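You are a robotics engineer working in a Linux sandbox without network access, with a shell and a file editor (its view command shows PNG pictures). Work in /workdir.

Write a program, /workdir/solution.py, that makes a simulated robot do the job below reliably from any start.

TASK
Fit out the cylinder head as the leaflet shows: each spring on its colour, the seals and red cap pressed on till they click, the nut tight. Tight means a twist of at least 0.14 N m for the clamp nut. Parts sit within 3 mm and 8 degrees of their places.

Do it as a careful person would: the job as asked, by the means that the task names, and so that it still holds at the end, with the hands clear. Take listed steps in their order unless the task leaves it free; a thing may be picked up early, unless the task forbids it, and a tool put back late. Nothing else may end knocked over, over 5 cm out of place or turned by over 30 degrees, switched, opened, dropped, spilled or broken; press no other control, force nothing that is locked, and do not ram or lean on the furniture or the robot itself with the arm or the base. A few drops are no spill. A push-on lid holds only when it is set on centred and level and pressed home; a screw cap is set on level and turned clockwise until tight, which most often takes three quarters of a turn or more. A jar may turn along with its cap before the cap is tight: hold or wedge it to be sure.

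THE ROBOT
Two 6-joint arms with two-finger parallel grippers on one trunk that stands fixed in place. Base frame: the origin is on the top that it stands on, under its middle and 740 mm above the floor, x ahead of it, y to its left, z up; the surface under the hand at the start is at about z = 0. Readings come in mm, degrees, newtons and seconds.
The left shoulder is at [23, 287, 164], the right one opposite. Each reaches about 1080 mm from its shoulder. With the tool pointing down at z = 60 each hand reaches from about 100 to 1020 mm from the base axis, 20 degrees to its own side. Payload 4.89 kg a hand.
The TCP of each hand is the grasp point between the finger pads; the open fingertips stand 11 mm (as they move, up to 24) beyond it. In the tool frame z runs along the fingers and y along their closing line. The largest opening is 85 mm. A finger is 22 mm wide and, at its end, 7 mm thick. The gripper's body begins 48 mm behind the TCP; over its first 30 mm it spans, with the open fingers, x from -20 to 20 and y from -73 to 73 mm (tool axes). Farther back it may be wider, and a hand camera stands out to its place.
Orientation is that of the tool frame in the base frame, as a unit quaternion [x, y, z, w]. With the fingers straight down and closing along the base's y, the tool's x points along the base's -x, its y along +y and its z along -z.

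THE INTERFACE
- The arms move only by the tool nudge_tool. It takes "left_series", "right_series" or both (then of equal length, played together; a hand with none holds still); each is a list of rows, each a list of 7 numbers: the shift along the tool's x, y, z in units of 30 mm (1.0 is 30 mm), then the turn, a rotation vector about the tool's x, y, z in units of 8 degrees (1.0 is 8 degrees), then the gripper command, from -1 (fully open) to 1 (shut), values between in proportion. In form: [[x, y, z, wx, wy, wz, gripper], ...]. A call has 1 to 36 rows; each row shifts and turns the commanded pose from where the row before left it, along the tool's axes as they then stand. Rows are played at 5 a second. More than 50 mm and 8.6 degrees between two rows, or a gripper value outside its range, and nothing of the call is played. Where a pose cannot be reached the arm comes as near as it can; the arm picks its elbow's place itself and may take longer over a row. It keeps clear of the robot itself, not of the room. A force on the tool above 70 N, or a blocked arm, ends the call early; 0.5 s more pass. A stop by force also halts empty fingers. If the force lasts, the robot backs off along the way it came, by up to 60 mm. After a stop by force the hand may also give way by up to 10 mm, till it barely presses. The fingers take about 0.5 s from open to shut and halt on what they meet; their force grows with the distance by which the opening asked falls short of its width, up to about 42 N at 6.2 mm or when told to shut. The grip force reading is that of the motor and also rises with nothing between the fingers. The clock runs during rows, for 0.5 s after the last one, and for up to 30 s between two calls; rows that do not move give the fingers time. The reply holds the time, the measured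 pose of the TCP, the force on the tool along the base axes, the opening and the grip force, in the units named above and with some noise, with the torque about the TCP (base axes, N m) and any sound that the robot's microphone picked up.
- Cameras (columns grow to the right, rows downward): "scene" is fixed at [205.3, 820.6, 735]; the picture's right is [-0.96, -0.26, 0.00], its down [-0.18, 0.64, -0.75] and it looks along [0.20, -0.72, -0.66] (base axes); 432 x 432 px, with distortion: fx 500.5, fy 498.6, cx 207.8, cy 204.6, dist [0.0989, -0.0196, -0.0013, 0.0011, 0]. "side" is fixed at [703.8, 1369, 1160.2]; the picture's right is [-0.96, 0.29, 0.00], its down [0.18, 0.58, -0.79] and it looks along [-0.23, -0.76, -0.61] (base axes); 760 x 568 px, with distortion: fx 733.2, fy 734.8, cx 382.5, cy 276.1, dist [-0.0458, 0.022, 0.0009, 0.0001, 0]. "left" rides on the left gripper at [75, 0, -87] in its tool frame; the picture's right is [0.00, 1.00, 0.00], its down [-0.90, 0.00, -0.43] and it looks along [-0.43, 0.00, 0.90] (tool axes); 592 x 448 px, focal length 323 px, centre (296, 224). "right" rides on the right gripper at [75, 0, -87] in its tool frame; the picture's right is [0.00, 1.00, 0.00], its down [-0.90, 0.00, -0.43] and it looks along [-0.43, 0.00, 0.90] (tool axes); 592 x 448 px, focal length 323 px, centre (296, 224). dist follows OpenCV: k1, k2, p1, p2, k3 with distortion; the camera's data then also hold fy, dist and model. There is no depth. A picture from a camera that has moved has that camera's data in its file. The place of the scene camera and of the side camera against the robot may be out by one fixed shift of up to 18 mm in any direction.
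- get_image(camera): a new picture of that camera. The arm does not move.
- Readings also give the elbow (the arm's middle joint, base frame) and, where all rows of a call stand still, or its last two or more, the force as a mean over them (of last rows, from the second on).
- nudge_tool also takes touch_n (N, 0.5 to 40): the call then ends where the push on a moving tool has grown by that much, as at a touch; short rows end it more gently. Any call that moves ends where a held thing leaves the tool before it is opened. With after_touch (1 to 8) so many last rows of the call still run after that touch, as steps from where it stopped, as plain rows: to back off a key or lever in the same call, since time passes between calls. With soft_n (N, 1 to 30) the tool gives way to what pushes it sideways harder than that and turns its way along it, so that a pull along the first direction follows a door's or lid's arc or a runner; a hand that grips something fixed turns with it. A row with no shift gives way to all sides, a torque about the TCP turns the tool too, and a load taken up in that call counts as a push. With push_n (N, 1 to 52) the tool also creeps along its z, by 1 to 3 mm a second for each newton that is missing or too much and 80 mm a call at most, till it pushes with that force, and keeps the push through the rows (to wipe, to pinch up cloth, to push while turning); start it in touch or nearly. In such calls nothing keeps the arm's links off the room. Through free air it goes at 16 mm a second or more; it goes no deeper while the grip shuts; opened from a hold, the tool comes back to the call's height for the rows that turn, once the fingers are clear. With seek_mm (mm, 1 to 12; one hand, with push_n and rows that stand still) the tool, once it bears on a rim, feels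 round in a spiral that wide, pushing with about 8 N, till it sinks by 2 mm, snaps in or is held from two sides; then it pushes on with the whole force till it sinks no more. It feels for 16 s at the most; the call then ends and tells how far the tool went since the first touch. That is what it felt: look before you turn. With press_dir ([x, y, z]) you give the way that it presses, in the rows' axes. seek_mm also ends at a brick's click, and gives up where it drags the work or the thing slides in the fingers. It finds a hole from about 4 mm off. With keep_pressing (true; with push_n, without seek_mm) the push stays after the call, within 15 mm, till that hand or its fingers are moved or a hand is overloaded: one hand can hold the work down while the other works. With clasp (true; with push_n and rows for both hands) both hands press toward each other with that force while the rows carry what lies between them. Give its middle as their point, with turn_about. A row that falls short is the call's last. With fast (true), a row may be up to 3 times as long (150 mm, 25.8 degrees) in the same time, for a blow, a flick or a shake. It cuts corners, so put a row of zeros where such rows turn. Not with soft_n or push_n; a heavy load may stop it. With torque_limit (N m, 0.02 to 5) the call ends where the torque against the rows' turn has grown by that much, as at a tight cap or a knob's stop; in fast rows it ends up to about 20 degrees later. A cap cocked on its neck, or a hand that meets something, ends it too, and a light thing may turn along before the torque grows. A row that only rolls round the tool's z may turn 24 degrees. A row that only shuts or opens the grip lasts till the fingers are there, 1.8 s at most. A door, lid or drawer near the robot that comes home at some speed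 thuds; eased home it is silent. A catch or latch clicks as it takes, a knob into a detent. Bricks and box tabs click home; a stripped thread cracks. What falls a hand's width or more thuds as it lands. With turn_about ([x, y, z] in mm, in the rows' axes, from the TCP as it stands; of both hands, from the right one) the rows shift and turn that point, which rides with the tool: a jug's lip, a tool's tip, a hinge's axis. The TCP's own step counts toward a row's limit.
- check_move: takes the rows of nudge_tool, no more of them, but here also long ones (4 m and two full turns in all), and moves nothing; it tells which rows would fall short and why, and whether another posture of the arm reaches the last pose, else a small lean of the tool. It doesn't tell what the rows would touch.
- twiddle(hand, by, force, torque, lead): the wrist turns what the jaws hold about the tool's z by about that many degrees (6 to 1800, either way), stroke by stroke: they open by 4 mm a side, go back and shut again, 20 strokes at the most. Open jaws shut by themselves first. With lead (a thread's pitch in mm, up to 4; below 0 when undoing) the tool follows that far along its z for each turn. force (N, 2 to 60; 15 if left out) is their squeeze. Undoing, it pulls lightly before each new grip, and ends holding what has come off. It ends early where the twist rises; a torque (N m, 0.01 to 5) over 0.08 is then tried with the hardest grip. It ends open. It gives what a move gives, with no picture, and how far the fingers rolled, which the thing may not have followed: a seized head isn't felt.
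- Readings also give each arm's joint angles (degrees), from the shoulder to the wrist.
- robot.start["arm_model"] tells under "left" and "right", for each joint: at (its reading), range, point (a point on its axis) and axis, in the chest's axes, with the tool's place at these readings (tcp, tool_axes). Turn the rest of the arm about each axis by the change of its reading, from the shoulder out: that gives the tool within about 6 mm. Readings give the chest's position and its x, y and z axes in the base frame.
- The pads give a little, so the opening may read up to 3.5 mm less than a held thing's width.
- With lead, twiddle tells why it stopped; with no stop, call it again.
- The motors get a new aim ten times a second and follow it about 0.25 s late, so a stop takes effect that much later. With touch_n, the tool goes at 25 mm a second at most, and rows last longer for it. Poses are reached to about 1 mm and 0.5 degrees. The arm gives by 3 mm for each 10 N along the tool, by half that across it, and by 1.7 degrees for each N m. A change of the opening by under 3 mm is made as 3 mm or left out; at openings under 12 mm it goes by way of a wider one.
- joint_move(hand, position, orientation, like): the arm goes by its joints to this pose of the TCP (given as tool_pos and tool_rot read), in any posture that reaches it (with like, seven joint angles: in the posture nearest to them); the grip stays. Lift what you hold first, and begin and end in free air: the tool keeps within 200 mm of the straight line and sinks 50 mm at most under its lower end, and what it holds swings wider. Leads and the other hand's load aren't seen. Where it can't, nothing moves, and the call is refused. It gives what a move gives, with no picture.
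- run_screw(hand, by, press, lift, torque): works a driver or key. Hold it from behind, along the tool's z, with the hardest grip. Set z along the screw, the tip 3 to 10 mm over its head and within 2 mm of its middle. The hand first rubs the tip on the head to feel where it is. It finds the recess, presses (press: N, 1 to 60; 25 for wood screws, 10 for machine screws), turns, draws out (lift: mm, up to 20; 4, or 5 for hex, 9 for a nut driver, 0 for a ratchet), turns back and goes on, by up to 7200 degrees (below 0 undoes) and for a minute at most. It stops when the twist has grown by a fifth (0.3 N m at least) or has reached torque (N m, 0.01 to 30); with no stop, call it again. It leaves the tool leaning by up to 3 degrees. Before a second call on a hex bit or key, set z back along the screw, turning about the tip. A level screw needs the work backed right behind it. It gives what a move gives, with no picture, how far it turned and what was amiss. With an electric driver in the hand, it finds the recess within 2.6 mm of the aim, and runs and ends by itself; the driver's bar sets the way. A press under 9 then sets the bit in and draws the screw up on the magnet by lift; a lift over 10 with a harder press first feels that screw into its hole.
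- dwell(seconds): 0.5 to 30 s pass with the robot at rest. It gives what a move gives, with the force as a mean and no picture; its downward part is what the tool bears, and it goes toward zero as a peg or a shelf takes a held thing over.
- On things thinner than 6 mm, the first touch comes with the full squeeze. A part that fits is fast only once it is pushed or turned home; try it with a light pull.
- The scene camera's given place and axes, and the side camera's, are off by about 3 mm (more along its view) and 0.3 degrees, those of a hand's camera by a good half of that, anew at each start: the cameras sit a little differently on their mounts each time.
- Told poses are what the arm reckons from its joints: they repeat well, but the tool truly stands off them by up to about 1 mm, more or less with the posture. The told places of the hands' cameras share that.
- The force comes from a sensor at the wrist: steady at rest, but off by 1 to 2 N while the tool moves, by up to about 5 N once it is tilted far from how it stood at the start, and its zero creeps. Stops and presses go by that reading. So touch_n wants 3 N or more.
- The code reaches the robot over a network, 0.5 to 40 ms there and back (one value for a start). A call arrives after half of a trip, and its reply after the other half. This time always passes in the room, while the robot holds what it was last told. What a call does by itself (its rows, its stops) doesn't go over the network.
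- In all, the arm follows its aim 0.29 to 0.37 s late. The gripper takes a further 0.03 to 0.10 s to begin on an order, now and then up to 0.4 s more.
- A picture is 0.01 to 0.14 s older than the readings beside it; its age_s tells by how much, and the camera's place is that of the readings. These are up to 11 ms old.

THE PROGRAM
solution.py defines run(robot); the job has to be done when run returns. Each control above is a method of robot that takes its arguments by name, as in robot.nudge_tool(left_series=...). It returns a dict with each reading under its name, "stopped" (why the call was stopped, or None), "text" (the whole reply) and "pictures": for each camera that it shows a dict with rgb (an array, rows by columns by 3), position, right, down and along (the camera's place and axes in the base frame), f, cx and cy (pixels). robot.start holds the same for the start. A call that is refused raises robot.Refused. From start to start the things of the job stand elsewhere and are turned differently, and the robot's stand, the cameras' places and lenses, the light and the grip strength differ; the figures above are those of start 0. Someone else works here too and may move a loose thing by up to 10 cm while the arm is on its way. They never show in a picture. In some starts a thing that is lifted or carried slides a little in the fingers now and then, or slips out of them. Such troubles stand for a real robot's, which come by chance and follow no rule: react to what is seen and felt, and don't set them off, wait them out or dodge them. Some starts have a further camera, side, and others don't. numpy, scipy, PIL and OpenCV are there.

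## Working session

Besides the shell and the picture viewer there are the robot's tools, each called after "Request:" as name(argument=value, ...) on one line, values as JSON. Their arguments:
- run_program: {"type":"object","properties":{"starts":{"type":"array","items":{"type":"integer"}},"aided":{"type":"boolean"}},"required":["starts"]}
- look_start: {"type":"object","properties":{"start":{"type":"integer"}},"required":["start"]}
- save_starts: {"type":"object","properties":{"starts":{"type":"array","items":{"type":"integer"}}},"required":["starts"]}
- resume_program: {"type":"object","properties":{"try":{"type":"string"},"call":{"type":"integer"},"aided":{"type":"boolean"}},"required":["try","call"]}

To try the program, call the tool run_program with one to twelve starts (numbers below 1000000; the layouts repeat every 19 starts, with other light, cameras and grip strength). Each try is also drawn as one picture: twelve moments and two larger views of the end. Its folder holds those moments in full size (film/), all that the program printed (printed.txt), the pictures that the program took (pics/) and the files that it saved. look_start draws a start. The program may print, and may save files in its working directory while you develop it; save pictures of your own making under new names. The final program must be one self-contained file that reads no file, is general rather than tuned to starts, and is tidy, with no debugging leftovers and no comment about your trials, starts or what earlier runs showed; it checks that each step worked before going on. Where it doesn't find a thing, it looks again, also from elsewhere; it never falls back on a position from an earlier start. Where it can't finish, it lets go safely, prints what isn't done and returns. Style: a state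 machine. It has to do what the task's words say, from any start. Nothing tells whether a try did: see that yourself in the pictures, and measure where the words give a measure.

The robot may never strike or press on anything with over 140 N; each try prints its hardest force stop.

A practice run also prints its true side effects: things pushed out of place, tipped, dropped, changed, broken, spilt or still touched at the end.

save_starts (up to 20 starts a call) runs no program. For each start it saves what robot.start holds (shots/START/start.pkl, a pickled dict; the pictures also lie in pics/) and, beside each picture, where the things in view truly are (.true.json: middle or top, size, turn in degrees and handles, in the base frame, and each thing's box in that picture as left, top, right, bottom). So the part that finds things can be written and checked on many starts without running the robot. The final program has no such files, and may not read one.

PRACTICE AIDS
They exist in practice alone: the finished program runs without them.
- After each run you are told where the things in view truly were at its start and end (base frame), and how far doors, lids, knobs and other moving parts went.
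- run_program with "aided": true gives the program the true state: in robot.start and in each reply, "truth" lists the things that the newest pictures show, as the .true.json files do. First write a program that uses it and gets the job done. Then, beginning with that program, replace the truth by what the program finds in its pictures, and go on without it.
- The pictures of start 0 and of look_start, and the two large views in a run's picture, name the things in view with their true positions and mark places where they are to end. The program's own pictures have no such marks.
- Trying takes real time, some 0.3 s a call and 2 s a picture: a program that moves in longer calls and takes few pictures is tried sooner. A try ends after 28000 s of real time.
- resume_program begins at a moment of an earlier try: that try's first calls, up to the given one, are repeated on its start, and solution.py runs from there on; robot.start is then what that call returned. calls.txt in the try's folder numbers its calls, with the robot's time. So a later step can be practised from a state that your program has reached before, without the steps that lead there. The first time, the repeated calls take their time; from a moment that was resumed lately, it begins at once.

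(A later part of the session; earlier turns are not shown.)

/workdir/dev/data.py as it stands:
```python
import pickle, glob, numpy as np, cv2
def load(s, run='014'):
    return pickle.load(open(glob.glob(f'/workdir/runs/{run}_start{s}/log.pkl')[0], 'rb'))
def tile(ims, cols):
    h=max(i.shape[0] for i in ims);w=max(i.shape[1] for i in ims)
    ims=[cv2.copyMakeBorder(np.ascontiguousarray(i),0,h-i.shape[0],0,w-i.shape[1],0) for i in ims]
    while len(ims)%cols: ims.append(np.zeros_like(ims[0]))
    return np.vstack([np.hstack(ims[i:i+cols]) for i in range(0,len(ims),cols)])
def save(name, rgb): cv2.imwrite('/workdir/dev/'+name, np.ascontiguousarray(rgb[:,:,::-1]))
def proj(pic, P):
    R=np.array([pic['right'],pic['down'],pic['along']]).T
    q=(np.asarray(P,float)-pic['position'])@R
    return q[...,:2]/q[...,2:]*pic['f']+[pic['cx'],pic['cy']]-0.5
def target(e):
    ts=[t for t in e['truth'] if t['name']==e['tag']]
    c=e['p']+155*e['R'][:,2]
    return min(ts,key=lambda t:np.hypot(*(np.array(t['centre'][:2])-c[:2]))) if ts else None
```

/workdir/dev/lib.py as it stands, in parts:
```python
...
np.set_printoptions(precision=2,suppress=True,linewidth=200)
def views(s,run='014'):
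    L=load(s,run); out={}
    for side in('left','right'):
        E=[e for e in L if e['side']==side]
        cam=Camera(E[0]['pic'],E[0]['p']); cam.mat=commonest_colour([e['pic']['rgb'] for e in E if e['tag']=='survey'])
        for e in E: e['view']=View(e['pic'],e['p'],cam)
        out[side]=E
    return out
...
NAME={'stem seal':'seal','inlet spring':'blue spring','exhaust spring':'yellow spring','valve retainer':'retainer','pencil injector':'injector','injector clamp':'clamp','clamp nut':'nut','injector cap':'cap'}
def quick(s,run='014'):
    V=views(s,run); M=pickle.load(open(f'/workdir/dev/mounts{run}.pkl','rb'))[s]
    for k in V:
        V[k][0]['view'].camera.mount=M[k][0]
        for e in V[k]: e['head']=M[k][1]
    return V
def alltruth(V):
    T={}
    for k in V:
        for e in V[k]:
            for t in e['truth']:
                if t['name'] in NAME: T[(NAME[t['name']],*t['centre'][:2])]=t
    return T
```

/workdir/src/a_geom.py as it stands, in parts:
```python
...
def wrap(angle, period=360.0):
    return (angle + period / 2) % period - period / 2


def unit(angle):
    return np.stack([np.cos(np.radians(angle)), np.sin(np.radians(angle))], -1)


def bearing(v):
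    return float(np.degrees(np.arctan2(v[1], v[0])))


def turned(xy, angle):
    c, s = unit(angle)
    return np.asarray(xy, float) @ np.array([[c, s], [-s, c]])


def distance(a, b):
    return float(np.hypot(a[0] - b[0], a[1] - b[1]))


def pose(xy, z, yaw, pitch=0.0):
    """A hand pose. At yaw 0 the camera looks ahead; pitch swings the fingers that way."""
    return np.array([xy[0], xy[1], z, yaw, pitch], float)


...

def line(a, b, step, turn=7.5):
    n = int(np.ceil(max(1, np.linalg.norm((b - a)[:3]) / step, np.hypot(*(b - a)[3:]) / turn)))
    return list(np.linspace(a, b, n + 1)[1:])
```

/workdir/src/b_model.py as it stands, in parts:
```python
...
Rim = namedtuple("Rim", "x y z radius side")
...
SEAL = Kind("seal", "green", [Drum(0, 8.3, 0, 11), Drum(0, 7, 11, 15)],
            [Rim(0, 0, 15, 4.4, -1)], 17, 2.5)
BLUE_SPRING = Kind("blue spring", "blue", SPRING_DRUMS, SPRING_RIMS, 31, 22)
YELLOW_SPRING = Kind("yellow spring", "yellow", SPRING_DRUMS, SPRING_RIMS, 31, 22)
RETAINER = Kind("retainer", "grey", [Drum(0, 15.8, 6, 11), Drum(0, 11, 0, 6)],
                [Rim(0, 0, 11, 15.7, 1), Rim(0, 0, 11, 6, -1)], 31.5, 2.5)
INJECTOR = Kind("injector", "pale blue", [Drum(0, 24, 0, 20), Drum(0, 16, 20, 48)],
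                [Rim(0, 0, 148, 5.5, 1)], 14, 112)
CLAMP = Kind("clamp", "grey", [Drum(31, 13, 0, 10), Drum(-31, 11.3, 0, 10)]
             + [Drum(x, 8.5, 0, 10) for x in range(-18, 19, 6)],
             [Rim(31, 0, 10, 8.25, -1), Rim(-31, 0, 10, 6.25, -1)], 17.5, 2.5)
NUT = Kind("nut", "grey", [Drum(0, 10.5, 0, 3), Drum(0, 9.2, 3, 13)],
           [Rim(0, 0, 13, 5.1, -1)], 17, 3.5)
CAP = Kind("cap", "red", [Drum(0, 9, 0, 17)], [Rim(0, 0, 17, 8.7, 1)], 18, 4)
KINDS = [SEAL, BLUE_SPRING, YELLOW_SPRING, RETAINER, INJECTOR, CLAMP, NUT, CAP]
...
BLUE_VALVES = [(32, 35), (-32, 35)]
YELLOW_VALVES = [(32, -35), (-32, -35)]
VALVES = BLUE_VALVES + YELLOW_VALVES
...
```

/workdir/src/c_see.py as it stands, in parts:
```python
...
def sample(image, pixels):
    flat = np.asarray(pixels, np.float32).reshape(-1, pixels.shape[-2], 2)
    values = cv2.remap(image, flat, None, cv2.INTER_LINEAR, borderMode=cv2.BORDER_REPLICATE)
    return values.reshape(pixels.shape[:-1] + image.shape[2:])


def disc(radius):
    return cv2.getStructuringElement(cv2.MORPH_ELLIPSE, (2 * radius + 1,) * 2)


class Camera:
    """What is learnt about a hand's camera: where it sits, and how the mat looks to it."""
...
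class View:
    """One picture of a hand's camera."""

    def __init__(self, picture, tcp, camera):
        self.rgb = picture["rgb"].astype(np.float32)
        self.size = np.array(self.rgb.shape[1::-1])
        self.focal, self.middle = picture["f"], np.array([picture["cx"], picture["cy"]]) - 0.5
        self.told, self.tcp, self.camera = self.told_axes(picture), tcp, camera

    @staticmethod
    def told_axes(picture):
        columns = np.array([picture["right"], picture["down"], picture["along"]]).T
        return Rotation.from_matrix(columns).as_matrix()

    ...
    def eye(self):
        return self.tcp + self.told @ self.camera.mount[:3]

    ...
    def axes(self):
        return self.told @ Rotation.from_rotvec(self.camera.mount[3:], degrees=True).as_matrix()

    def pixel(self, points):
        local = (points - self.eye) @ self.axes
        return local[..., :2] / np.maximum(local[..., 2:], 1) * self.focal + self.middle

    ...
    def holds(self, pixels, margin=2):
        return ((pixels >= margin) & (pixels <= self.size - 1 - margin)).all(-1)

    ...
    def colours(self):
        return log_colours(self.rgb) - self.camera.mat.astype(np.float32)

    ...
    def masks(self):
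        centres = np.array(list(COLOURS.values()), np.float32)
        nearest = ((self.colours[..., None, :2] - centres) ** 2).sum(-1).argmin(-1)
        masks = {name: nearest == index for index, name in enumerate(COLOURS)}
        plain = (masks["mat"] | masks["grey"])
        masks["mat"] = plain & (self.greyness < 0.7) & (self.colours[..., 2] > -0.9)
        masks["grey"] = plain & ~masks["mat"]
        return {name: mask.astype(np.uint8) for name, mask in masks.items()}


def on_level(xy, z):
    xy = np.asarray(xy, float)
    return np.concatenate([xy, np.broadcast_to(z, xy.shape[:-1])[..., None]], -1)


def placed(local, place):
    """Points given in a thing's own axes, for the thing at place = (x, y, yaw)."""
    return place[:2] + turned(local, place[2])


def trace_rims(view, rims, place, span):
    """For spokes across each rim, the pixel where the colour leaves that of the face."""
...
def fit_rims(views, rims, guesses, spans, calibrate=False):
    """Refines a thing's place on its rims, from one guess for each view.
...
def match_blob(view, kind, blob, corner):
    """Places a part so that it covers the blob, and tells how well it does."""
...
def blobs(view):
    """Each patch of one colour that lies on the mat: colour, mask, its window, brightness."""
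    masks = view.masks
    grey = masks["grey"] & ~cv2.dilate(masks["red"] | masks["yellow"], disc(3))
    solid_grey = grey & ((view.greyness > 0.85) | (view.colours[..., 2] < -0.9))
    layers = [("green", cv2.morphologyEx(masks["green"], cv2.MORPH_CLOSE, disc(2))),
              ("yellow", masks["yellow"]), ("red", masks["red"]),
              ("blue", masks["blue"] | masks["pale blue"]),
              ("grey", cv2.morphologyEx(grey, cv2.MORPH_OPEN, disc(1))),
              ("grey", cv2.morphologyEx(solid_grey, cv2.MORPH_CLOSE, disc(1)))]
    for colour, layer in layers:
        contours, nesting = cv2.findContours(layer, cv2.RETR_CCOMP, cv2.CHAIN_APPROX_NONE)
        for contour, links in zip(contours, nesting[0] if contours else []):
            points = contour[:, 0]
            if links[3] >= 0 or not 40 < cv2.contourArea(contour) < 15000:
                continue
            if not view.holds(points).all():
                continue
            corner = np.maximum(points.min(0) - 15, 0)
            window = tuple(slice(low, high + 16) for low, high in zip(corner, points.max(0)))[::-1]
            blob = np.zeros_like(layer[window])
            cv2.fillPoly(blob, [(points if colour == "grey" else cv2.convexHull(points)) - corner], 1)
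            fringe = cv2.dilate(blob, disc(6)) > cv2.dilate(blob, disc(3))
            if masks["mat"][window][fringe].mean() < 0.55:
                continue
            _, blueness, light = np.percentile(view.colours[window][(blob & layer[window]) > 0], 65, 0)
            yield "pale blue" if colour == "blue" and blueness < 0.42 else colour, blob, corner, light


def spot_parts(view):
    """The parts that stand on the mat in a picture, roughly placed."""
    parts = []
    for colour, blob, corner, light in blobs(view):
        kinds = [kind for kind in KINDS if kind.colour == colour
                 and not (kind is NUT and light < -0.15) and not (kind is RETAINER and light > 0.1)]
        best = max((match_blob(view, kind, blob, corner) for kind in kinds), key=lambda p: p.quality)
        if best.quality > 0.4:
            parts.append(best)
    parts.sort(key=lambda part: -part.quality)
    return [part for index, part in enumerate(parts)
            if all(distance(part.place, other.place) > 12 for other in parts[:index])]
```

View /workdir/dev/v.png

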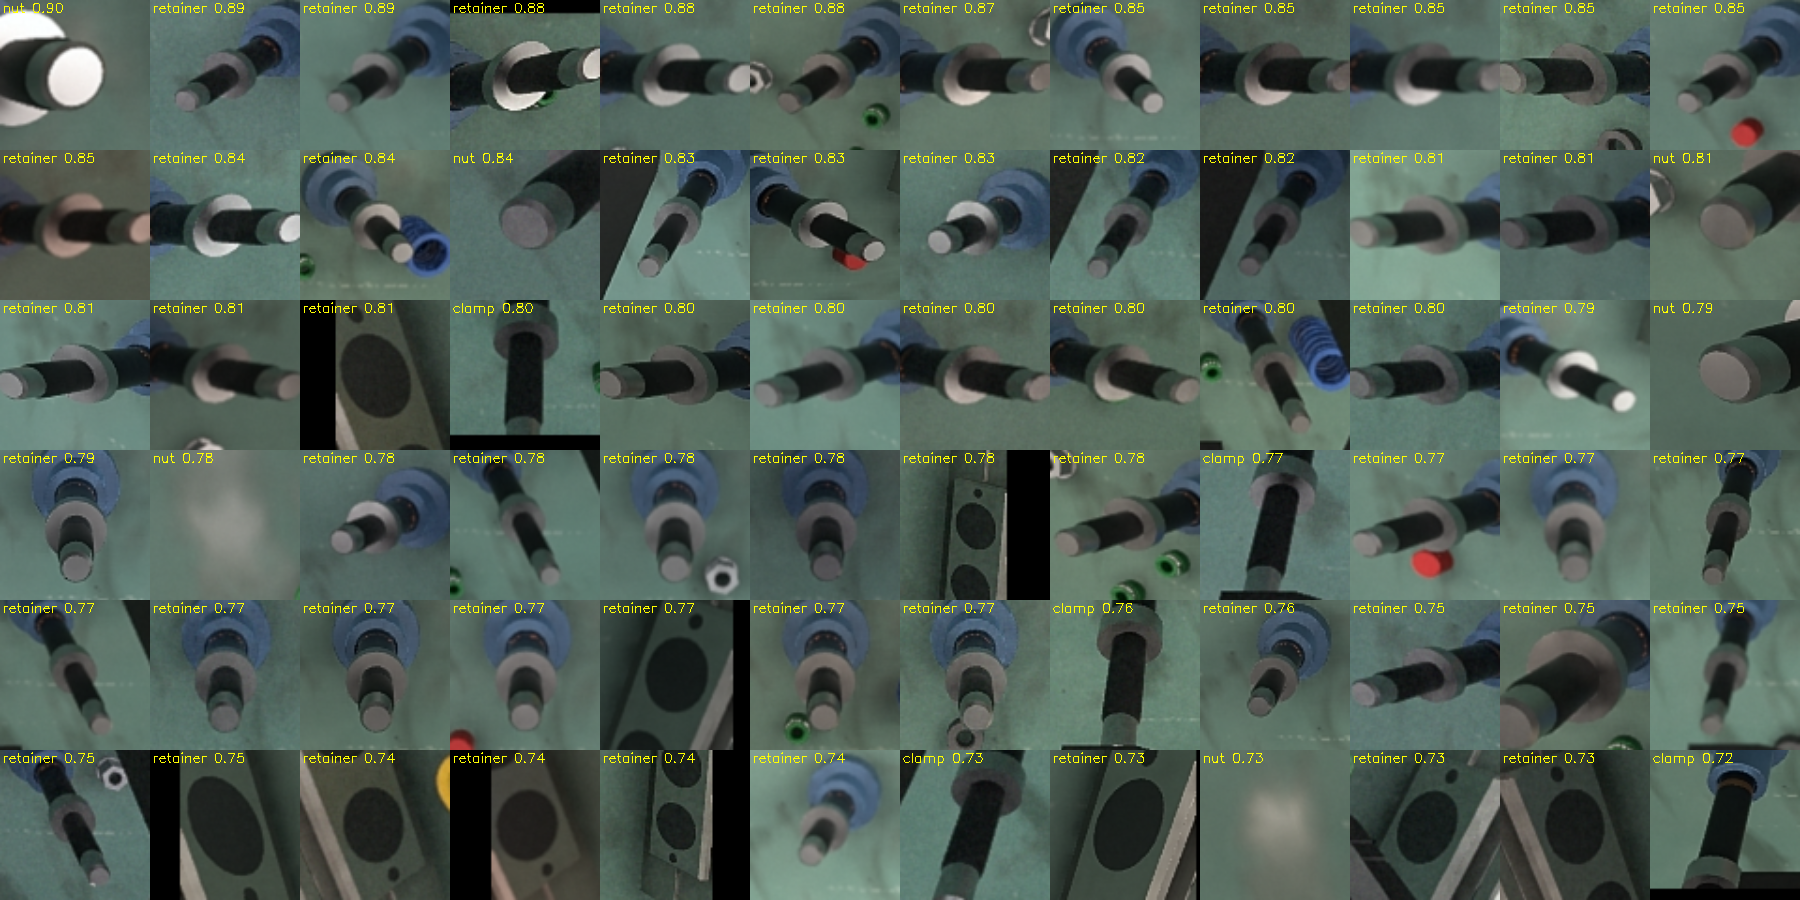

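```bash
cd /workdir && cat > dev/fine.py <<'EOF'
import sys,time; sys.path.insert(0,'dev')
from lib import *
R={};CR=[]
def over(v,rims,place,h=30,sc=5):
    u,w=np.round(v.pixel(on_level(place[:2],rims[0].z))).astype(int)
    im=cv2.resize(cv2.copyMakeBorder(v.rgb.astype(np.uint8),100,100,100,100,0)[w+100-h:w+100+h,u+100-h:u+100+h],None,fx=sc,fy=sc,interpolation=cv2.INTER_CUBIC)
    for q in trace_rims(v,rims,place,1.)[1]: cv2.circle(im,tuple(np.round((q-[u-h,w-h]+.5)*sc-.5).astype(int)),1,(255,0,255),-1)
    return im
for s in range(1,11):
    V=quick(s)
    for side in V:
        for i,e in enumerate(V[side]):
            if e['tag'] not in NAME: continue
            t=target(e); v=e['view']; c=np.array(t['centre'][:2])
            p=min([p for p in spot_parts(v) if p.kind.name==NAME[t['name']]],key=lambda p:distance(p.place,c))
            gs=[p.place]+([p.place+[0,0,180]] if p.kind is CLAMP else [])
            q,sh=max((fit_rims([v],p.kind.rims,[g],(2.5,1.5,1)) for g in gs),key=lambda r:r[1])
            if p.kind is CLAMP: d=placed((0.9,0),q)-c
            else: d=q[:2]-c
            yaw=bearing(e['R'][:,1])-90; tilt=e['R'][2,2]>-0.99
            R.setdefault((p.kind.name,tilt),[]).append((*turned(d,-yaw),sh,distance(p.place,q),wrap(q[2]-t.get('yaw',0)-90) if p.kind is CLAMP else 0))
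            CR.append((sh,p.kind.name,over(v,p.kind.rims,q)))
for k in sorted(R):
    a=np.array(R[k]); print(k,len(a),'bias',a[:,:2].mean(0),'sd',a[:,:2].std(0),'share',np.percentile(a[:,2],[0,50]),'blob',a[:,3].max().round(2),a[:,4] if k[0]=='clamp' else '')
ims=[]
for n in('seal','retainer','blue spring','cap','nut','injector'):
    c=sorted([c for c in CR if c[1]==n],key=lambda c:c[0]); ims+=[c[0][2],c[1][2],c[len(c)//2][2]]
save('v.png',tile(ims,6))
EOF
python dev/fine.py
```

```text
('blue spring', np.False_) 17 bias [-0.08  0.07] sd [0.36 0.48] share [0.78 0.9 ] blob 0.32 
('blue spring', np.True_) 3 bias [0.11 0.16] sd [0.51 0.07] share [0.93 0.93] blob 0.39 
('cap', np.False_) 8 bias [ 0.36 -0.  ] sd [0.26 0.19] share [0.83 0.9 ] blob 1.16 
('cap', np.True_) 2 bias [0.2  0.38] sd [0.34 0.28] share [1. 1.] blob 0.22 
('clamp', np.False_) 8 bias [-0.09 -0.14] sd [0.89 0.5 ] share [0.54 1.  ] blob 5.26 [   0.12    0.2     0.19    0.14    0.16 -176.55    0.44    0.32]
('clamp', np.True_) 2 bias [ 0.37 -0.22] sd [0.57 0.58] share [1. 1.] blob 0.27 [-0.36  0.12]
('injector', np.False_) 10 bias [ 0.09 -0.18] sd [0.31 0.2 ] share [0.81 0.93] blob 1.24 
('nut', np.False_) 9 bias [0.19 0.03] sd [0.42 0.37] share [0.97 1.  ] blob 0.44 
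('nut', np.True_) 1 bias [-0.08 -0.35] sd [0. 0.] share [1. 1.] blob 0.11 
('retainer', np.False_) 35 bias [ 0.08 -0.04] sd [0.61 0.38] share [0.71 0.81] blob 0.76 
('retainer', np.True_) 5 bias [ 0.15 -0.09] sd [0.4  0.25] share [0.53 0.56] blob 0.36 
('seal', np.False_) 30 bias [-0.03  0.07] sd [0.42 0.48] share [0.64 0.88] blob 1.05 
('seal', np.True_) 10 bias [0.49 0.04] sd [0.33 0.67] share [0.64 0.89] blob 1.21 
('yellow spring', np.False_) 19 bias [0.03 0.39] sd [0.42 0.24] share [0.86 0.92] blob 0.58 
('yellow spring', np.True_) 1 bias [-0.02 -0.24] sd [0. 0.] share [0.88 0.88] blob 0.28 
```

View /workdir/dev/v.png

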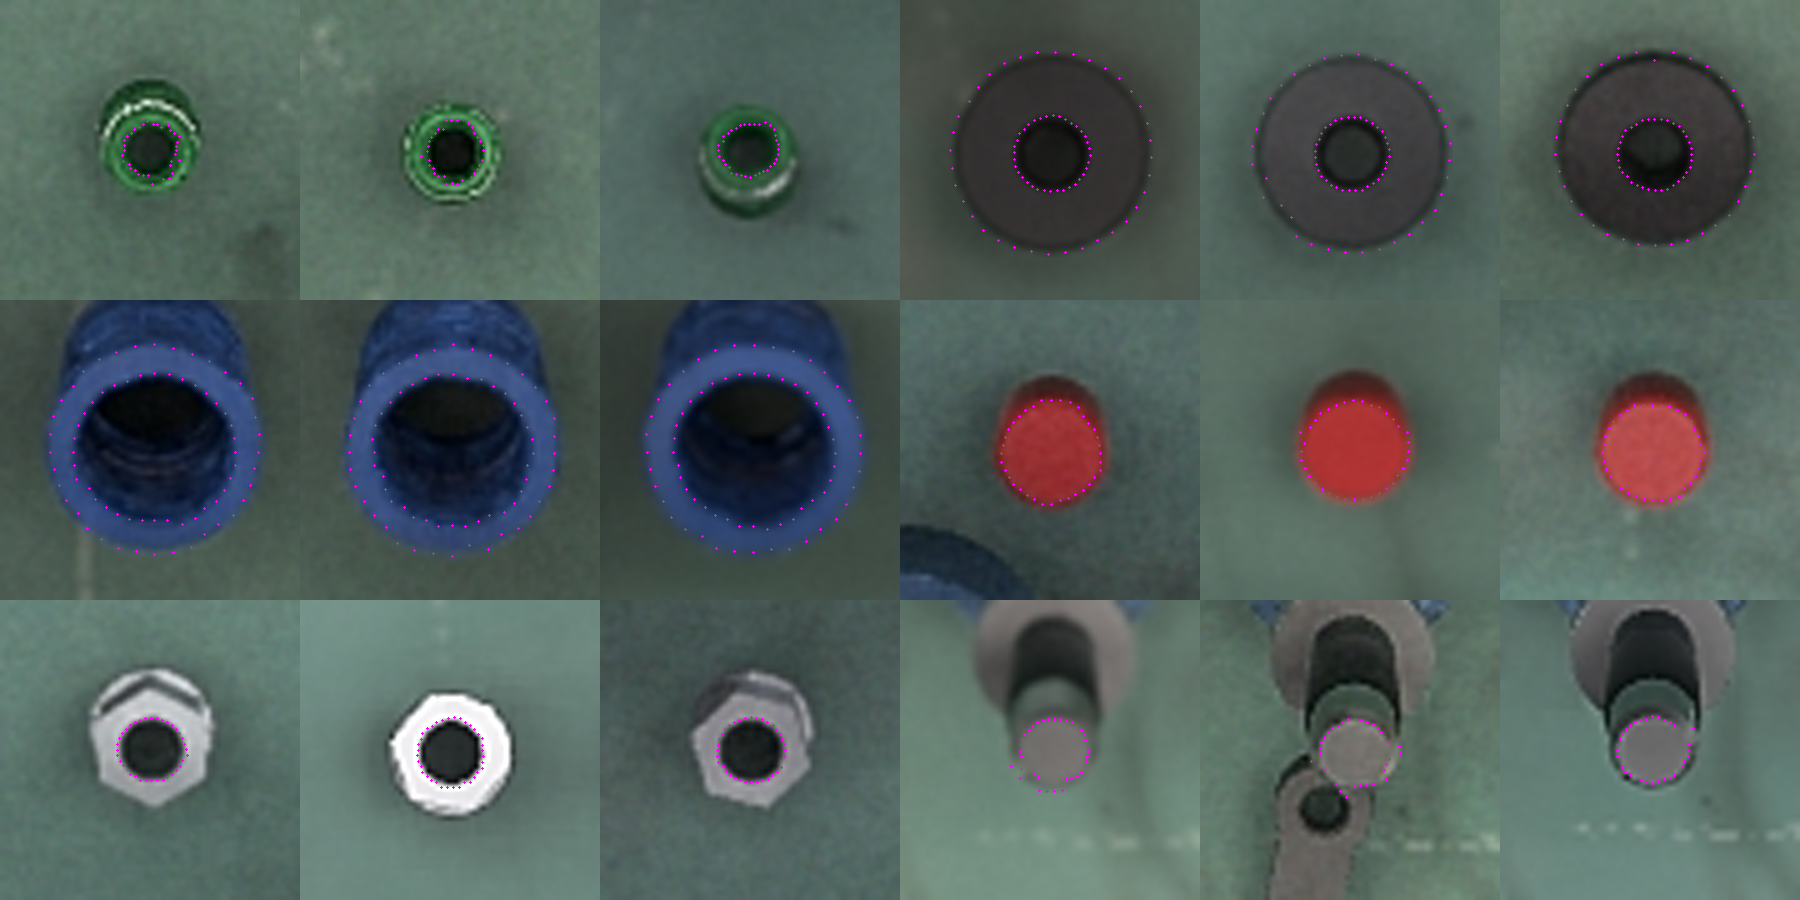

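```bash
cd /workdir && python - <<'EOF'
s=open('src/b_model.py').read()
s=s.replace("[Rim(0, 0, 11, 15.7, 1), Rim(0, 0, 11, 6, -1)]","[Rim(0, 0, 11, 16.1, 1), Rim(0, 0, 11, 5.9, -1)]")
s=s.replace("Rim(0, 0, 15, 4.4, -1)","Rim(0, 0, 15, 4.6, -1)")
s+='''HEAD_HALF_SIZE, HEAD_TOP = np.array([83, 89]), 70
STUD = (-62, 0)

# Where a part's foot ends up in the head, and the height at which it first meets its guide.
Step = namedtuple("Step", "kind spot seat_z entry_z")
STEPS = ([Step(SEAL, valve, 69, 106) for valve in VALVES]
         + [Step(BLUE_SPRING, valve, 60, 106) for valve in BLUE_VALVES]
         + [Step(YELLOW_SPRING, valve, 60, 106) for valve in YELLOW_VALVES]
         + [Step(RETAINER, valve, 98, 106) for valve in VALVES]
         + [Step(INJECTOR, (0, 0), 6, 77), Step(CLAMP, (-31, 0), 110, 154),
            Step(NUT, STUD, 120, 136), Step(CAP, (0, 0), 142, 154)])
INJECTOR_SEAT_Z = 6
'''
open('src/b_model.py','w').write(s)
s=open('src/c_see.py').read()
s+='''

def measure_part(view, kind, guess, foot_z=0.0):
    """A part's exact place by the rims of its top, or None if they are not seen near the guess."""
    rims = [rim._replace(z=rim.z + foot_z) for rim in kind.rims]
    flips = (0, 180) if kind is CLAMP else (0,)
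    for shift in [(0, 0), (3, 0), (-3, 0), (0, 3), (0, -3)]:
        starts = [np.r_[placed(shift, guess), guess[2] + flip] for flip in flips]
        place, share = max((fit_rims([view], rims, [start], (2.5, 1.5, 1)) for start in starts),
                           key=lambda fit: fit[1])
        if share > (0.7 if kind is CLAMP else 0.55):
            if kind is NUT:
                place[2] = flats_angle(view, place, rims[0].z)
            return place
    return None


def flats_angle(view, place, z):
    """The direction of a corner of the nut, which is also that of a pair of flats."""
    angles = np.arange(0, 360, 5)
    face, edge = (sample(view.rgb, view.pixel(on_level(place[:2] + radius * unit(angles), z)))
                  for radius in (7, 9.2))
    contrast = np.linalg.norm(edge - np.median(face, 0), axis=1)
    return bearing(-contrast @ unit(6 * angles)) / 6
'''
open('src/c_see.py','w').write(s)
EOF
cat > src/d_hand.py <<'EOF'

# ---------------------------------------------------------------- the hands

OPEN = 85.0
FINGER_HALF_WIDTH = 11.0
WRIST_BEHIND_TCP, WRIST_OFFSET = 242.0, 134.0


class Setback(Exception):
    """A step did not work out."""


def tip_length(opening):
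    """How far the fingertips stand beyond the TCP."""
    return np.interp(opening, [13, 29.5, 38.2, 51.2, 68.2, 85.3], [24.4, 23.7, 22.7, 20.8, 16.7, 10.9])


def gripper_points(opening):
    """Points on the gripper's skin, in tool axes."""
    tip, half = tip_length(opening), opening / 2
    slabs = [(tip, 11, half, half + 7), (tip - 7, 11, half, half + 13), (tip - 25, 11, half, half + 13),
             (tip - 42, 14, half, half + 32), (-48, 20, 0, 73), (-75, 20, 0, 73), (-100, 38, 0, 38)]
    points = [(x, side * y, z) for z, depth, inner, outer in slabs for x in (-depth, 0, depth)
              for y in np.linspace(inner, outer, 2 + int((outer - inner) / 18)) for side in (-1, 1)]
    points += [(x, y, -85) for x in (-55, 55, 75, 95) for y in (-25, 0, 25)]
    points += [(*60 * unit(angle), -170) for angle in range(0, 360, 45)]
    return np.array(points, float)


class Hand:
    def __init__(self, robot, side):
        self.robot, self.side, self.reply = robot, side, robot.start
        self.sign = 1 if side == "left" else -1
        self.base = np.array(robot.start["arm_model"][side]["point"][0][:2])
        self.camera = Camera(robot.start["pictures"][side], self.position)
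        self.width = OPEN

    def read(self, name):
        return np.array(self.reply[f"{self.side}_{name}"], float)

    @property
    def position(self):
        return self.read("tool_pos")

    @property
    def frame(self):
        return Rotation.from_quat(self.read("tool_rot")).as_matrix()

    @property
    def at(self):
        frame, position = self.frame, self.position
        yaw = bearing(frame[:, 1]) - 90
        return pose(position, position[2], yaw, bearing((-frame[2, 2], frame[:2, 2] @ unit(yaw))))

    def wrist(self, at):
        """Where the wrist stands over the bench at this pose, from the arm's base."""
        return (at[:3] - WRIST_BEHIND_TCP * axes(at)[:, 2])[:2] - self.base

    def heading(self, at):
        """The yaw at which the last joint is in the middle of its range."""
        wrist = self.wrist(at)
        return bearing(wrist) + self.sign * np.degrees(np.arcsin(min(1, WRIST_OFFSET / np.hypot(*wrist))))

    def route(self, start, goal, step=40.0, turn=7.5):
        """Poses on an arc round the arm's base, with the last joint kept within its range."""
        def polar(at):
            offset, heading = at[:2] - self.base, self.heading(at)
            yaw = bearing(offset) + wrap(heading - bearing(offset)) + wrap(at[3] - heading)
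            return np.array([np.hypot(*offset), bearing(offset), at[2], yaw, at[4]])

        first, last = polar(start), polar(goal)
        change = last - first
        length = np.linalg.norm([change[0], np.radians(change[1]) * max(first[0], last[0]), change[2]])
        count = int(np.ceil(max(1, length / step, np.hypot(*change[3:]) / turn)))
        return [pose(self.base + radius * unit(angle), *rest)
                for radius, angle, *rest in np.linspace(first, last, count + 1)[1:]]

    def rows(self, path):
        position, frame, rows = self.position, self.frame, []
        for at in path:
            turn = Rotation.from_matrix(frame.T @ axes(at)).as_rotvec(degrees=True)
            rows.append(np.r_[(at[:3] - position) @ frame / 30, turn / 8, 1 - 2 * self.width / OPEN].tolist())
            position, frame = at[:3], axes(at)
        return rows

    def still_rows(self, count):
        return [[0.0] * 6 + [float(1 - 2 * self.width / OPEN)]] * count

    def send(self, rows, **options):
        self.reply = self.robot.nudge_tool(**{f"{self.side}_series": rows}, **options)
        return self.reply["stopped"]

    def reaches(self, path):
        reply = self.robot.check_move(**{f"{self.side}_series": self.rows(path)})
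        return "fall short" not in reply["text"]

    def follow(self, path):
        """Moves through free air."""
        for first in range(0, len(path), 34):
            if self.send(self.rows(path[first:first + 34]) + self.still_rows(1)):
                raise Setback(f"the {self.side} arm was stopped: {self.reply['stopped']}")
        if np.linalg.norm(self.position - path[-1][:3]) > 12:
            raise Setback(f"the {self.side} arm fell short of its goal")

    def slide(self, goal, step=30.0):
        """Moves through free air in a straight line."""
        self.follow(line(self.at, goal, step))

    def settle(self, goal, tolerance=0.25):
        for _ in range(5):
            if np.linalg.norm(self.position - goal[:3]) < tolerance:
                break
            self.slide(goal)

    def feel(self, goal, force):
        """Moves slowly in a straight line till the goal or a touch; tells whether it touched."""
        return bool(self.send(self.rows(line(self.at, goal, 5.0)), touch_n=force))

    def push(self, force, **options):
        """Presses along the tool; tells whether something clicked."""
        self.send(self.still_rows(4), push_n=force, **options)
        return self.heard_click()

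    def heard_click(self):
        return any(word in str(self.reply.get("heard", "")) for word in ("snap", "click"))

    def grip(self, width):
        self.width = width
        self.send(self.still_rows(3))

    def look(self):
        picture = self.robot.get_image(camera=self.side)["pictures"][self.side]
        return View(picture, self.position, self.camera)
EOF
cat > src/e_bench.py <<'EOF'

# ---------------------------------------------------------------- the map of the bench

CELL = 5.0
CELLS = np.stack(np.meshgrid(np.arange(-150, 950, CELL), np.arange(-850, 850, CELL)), -1)
TALL_Z = 275.0


def part_columns(part):
    """Upright cylinders (x, y, radius, top) that enclose a part."""
    columns = [(*placed((drum.x, 0), part.place), drum.radius, drum.high) for drum in part.kind.drums]
    if part.kind is INJECTOR:
        columns += [(*part.place[:2], 13, 103), (*part.place[:2], 7, 148)]
    return columns


def column_gaps(points, columns):
    columns = np.reshape(columns, (-1, 4))
    aside = np.linalg.norm(points[:, None, :2] - columns[:, :2], axis=-1) - columns[:, 2]
    return np.maximum(aside, points[:, 2:] - columns[:, 3]).min(1, initial=1000.0)


class Bench:
    """The loose parts, the head, the injector's holder, and where the mat is bare."""

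    def __init__(self, bases):
        self.parts, self.head, self.holder = [], None, None
        self.bare = np.zeros(CELLS.shape[:2], bool)
        self.robot_zone = (CELLS[..., 0] < 110) | np.any(
            [np.linalg.norm(CELLS - base, axis=-1) < 210 for base in bases], 0)
        self.tall_gap = np.zeros(CELLS.shape[:2], np.float32)

    def fixture_gaps(self, points):
        """How far points are from the head, with all that stands on it, and from the holder."""
        gaps = column_gaps(points, part_columns(self.holder) if self.holder else [])
        if self.head is None:
            return gaps
        local = on_level(turned(points[:, :2] - self.head[:2], -self.head[2]), points[:, 2])
        body = np.c_[np.abs(local[:, :2]) - HEAD_HALF_SIZE, local[:, 2] - HEAD_TOP].max(1)
        posts = [(*valve, 16, 109) for valve in VALVES] + [(0, 0, 13, 160), (*STUD, 11, 136), (-31, 0, 20, 120)]
        return np.min([gaps, body, column_gaps(local, posts)], 0)

    def gaps(self, points, but=None):
        """How far points are from everything on the bench, but for one part."""
        columns = [column for part in self.parts if part is not but for column in part_columns(part)]
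        fixtures = self.fixture_gaps(points) if but is not self.holder or but is None else 1000.0
        aside = sample(self.tall_gap, (points[:, :2] - CELLS[0, 0]) / CELL)
        tall = np.maximum(aside + np.minimum(0.35 * points[:, 2], 40), points[:, 2] - TALL_Z)
        return np.minimum(np.minimum(column_gaps(points, columns), fixtures), tall)

    def in_sight(self, view, xy):
        spot = on_level(xy, 8.0)
        ray = spot + np.linspace(0, 1, 100)[:, None] * (view.eye - spot)
        return self.fixture_gaps(ray).min() > 1

    def note_mat(self, views):
        """Whatever is large, is not the head and hides the mat from every view counts as tall."""
        for view in views:
            pixels = view.pixel(on_level(CELLS, 0.0))
            self.bare |= view.holds(pixels) & (sample(view.masks["mat"], pixels) > 0)
        known = self.fixture_gaps(on_level(CELLS, 100.0).reshape(-1, 3) * [1, 1, 0]) < 0
        near_known = cv2.dilate(known.reshape(self.bare.shape).astype(np.uint8), disc(3)) > 0
        covered = ~(self.bare | near_known | self.robot_zone)
        tall = cv2.morphologyEx(covered.astype(np.uint8), cv2.MORPH_OPEN, np.ones((11, 11), np.uint8))
        self.tall_gap = CELL * cv2.distanceTransform(1 - tall, cv2.DIST_L2, 5)

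    def note_parts(self, view):
        """Brings the list of loose parts up to date, and gives those that this view shows."""
        self.parts = [part for part in self.parts if not self.has_left(view, part)]
        shown = []
        for part in spot_parts(view):
            if part.kind is INJECTOR or not self.in_sight(view, part.place[:2]):
                continue
            slant = distance(view.eye, part.place) / view.eye[2]
            part = part._replace(quality=part.quality - 0.2 * slant - view.eye[2] / 2000)
            rivals = [other for other in self.parts if distance(other.place, part.place) < 15]
            if all(part.quality > other.quality for other in rivals):
                self.put(part)
            shown.append(part)
        return shown

    def has_left(self, view, part):
        ring = part.place[:2] + 0.7 * part.kind.width / 2 * unit(np.arange(0, 360, 30))
        pixels = view.pixel(on_level(ring, 8.0))
        return (view.holds(pixels, 10).all() and sample(view.masks["mat"], pixels).all()
                and self.in_sight(view, part.place[:2]))

    def put(self, part):
        self.forget(part)
        self.parts.append(part)

    def forget(self, part):
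        self.parts = [other for other in self.parts if distance(other.place, part.place) >= 15]
EOF
python - <<'EOF'
import re
s=open('/workdir/src/a_geom.py').read()
s=s.replace('''def line(a, b, step, turn=7.5):
''','''def backed(at, length):
    return at - np.r_[length * axes(at)[:, 2], 0, 0]


def line(a, b, step, turn=7.5):
    b = np.r_[b[:3], a[3] + wrap(b[3] - a[3]), b[4]]
''')
open('/workdir/src/a_geom.py','w').write(s)
s=open('/workdir/src/c_see.py').read()
s=s.replace('''    parts = []
    for colour, blob, corner, light in blobs(view):
        kinds = [kind for kind in KINDS if kind.colour == colour
                 and not (kind is NUT and light < -0.15) and not (kind is RETAINER and light > 0.1)]
        best = max((match_blob(view, kind, blob, corner) for kind in kinds), key=lambda p: p.quality)
        if best.quality > 0.4:
            parts.append(best)
''','''    parts = []
    for colour, blob, corner, (dark, light) in blobs(view):
        kinds = [kind for kind in KINDS if kind.colour == colour]
        if colour == "grey":
            kinds = [CLAMP] + [RETAINER] * (light < 0.1) + [NUT] * (light > -0.15 and light - dark > 0.35)
        best = max((match_blob(view, kind, blob, corner) for kind in kinds), key=lambda p: p.quality)
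        if best.quality > (0.45 if best.kind is NUT else 0.6):
            parts.append(best)
''').replace('''            _, blueness, light = np.percentile(view.colours[window][(blob & layer[window]) > 0], 65, 0)
            yield "pale blue" if colour == "blue" and blueness < 0.42 else colour, blob, corner, light
''','''            _, blueness, light = view.colours[window][blob > 0].T
            pale = colour == "blue" and np.percentile(blueness, 65) < 0.42
            yield "pale blue" if pale else colour, blob, corner, np.percentile(light, [4, 65]).tolist()
''')
open('/workdir/src/c_see.py','w').write(s)
EOF
cat > dev/maptest.py <<'EOF'
import sys,time; sys.path.insert(0,'dev')
from lib import *
ims=[]
for s in range(1,11):
    V=quick(s); T=alltruth(V); B=Bench([(60,420),(60,-420)]); B.head=V['left'][0]['head']
    vs=[e['view'] for k in V for e in V[k] if e['tag'] in('survey','head')]
    hs=[p for v in vs for p in spot_parts(v) if p.kind is INJECTOR]; B.holder=max(hs,key=lambda p:p.quality)
    B.note_mat(vs)
    for v in vs: B.note_parts(v)
    P=B.parts+[B.holder]
    print(s,'missing',[k for k in T if not any(p.kind.name==k[0] and distance(p.place,k[1:])<5 for p in P)],'extra',[(p.kind.name,p.place,round(p.quality,2)) for p in P if not any(p.kind.name==k[0] and distance(p.place,k[1:])<5 for k in T)],'minq',round(min(p.quality for p in P),2))
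    im=np.dstack([B.bare*120,(B.tall_gap==0)*200,B.bare*120]).astype(np.uint8)
    for k in T: cv2.circle(im,tuple(((np.array(k[1:])-CELLS[0,0])/CELL).astype(int)),2,(255,255,255),-1)
    ims.append(im.transpose(1,0,2)[::-1,::-1])
save('v.png',tile(ims,5))
EOF
time python dev/maptest.py
```

```text
1 missing [] extra [('retainer', array([  98.83, -388.97,   76.44]), np.float64(0.33))] minq 0.33
2 missing [] extra [('retainer', array([  97.44, -392.44,   71.2 ]), np.float64(0.3))] minq 0.3
3 missing [] extra [('retainer', array([ 97.07, 394.55, 112.74]), np.float64(0.25)), ('retainer', array([  98.71, -389.31,   73.12]), np.float64(0.32))] minq 0.25
4 missing [] extra [('retainer', array([ 98.32, 394.09, 112.29]), np.float64(0.28))] minq 0.28
5 missing [] extra [] minq 0.49
6 missing [] extra [] minq 0.57
7 missing [] extra [('retainer', array([  96.66, -393.15,   64.74]), np.float64(0.26))] minq 0.26
8 missing [] extra [('retainer', array([ 97.57, 393.17, 103.47]), np.float64(0.29))] minq 0.29
9 missing [] extra [] minq 0.37
10 missing [] extra [] minq 0.51
real	0m26.142s
user	0m25.955s
sys	0m0.741s
```

View /workdir/dev/v.png

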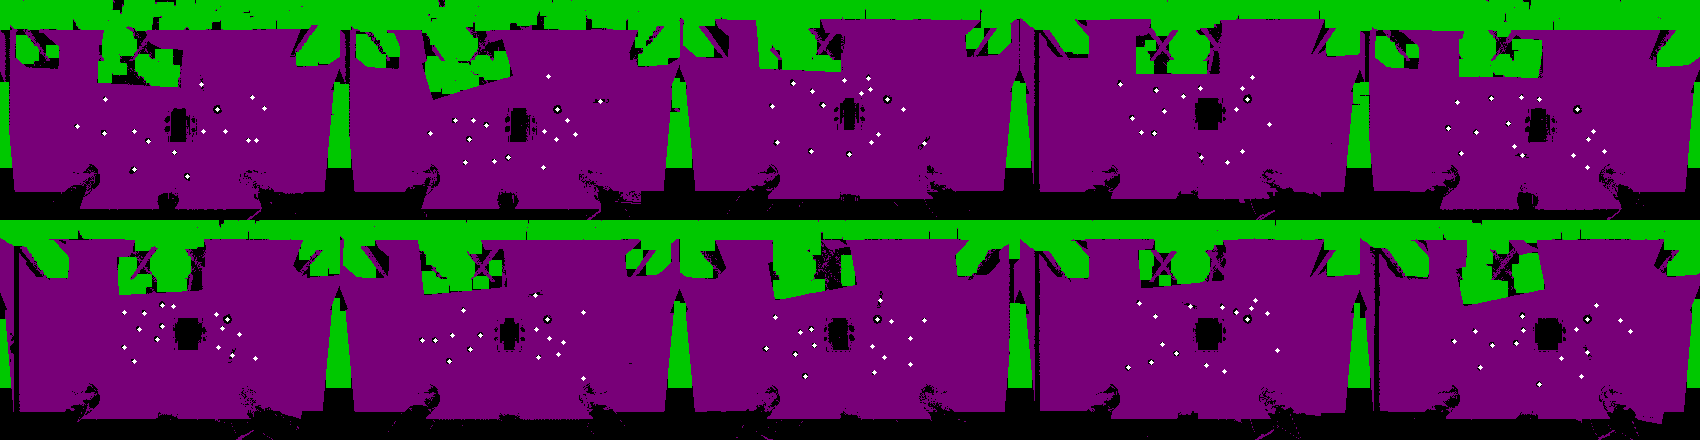

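```bash
cd /workdir && python - <<'EOF'
s=open('src/c_see.py').read()
s=s.replace('''    """One picture of a hand's camera."""

    def __init__(self, picture, tcp, camera):
''','''    """One picture of a hand's camera; fingers holds points on the two fingers."""

    def __init__(self, picture, tcp, camera, fingers):
''').replace('''        self.told, self.tcp, self.camera = self.told_axes(picture), tcp, camera
''','''        self.told, self.tcp, self.camera, self.fingers = self.told_axes(picture), tcp, camera, fingers
''').replace('''        return {name: mask.astype(np.uint8) for name, mask in masks.items()}
''','''        masks = {name: mask.astype(np.uint8) for name, mask in masks.items()}
        for finger in self.fingers:
            cv2.fillConvexPoly(masks["mat"], cv2.convexHull(self.pixel(finger).astype(np.int32)), 0)
        return masks
''')
open('src/c_see.py','w').write(s)
s=open('src/d_hand.py').read()
s=s.replace('''        return View(picture, self.position, self.camera)
''','''        skin = gripper_points(self.read("opening"))
        fingers = [self.position + skin[(side * skin[:, 1] > 0) & (skin[:, 2] > -40)] @ self.frame.T
                   for side in (-1, 1)]
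        return View(picture, self.position, self.camera, fingers)
''')
open('src/d_hand.py','w').write(s)
s=open('src/e_bench.py').read()
s=s.replace('''        self.parts, self.head, self.holder = [], None, None
''','''        self.bases, self.parts, self.head, self.holder = bases, [], None, None
''').replace('''        return self.fixture_gaps(ray).min() > 1
''','''        return self.fixture_gaps(ray).min() > 1 and all(distance(xy, base) > 80 for base in self.bases)
''')
open('src/e_bench.py','w').write(s)
s=open('dev/lib.py').read()
s=s.replace("e['view']=View(e['pic'],e['p'],cam)","e['view']=mkview(e,cam)").replace("def views(","""def mkview(e,cam):
    k=gripper_points(e['w']); return View(e['pic'],e['p'],cam,[e['p']+k[(sd*k[:,1]>0)&(k[:,2]>-40)]@e['R'].T for sd in(-1,1)])
def views(""")
open('dev/lib.py','w').write(s)
EOF
python dev/maptest.py
```

```text
1 missing [] extra [] minq 0.48
2 missing [] extra [] minq 0.48
3 missing [] extra [] minq 0.55
4 missing [] extra [] minq 0.5
5 missing [] extra [] minq 0.49
6 missing [] extra [] minq 0.57
7 missing [] extra [] minq 0.41
8 missing [] extra [] minq 0.47
9 missing [] extra [] minq 0.37
10 missing [] extra [] minq 0.51
```

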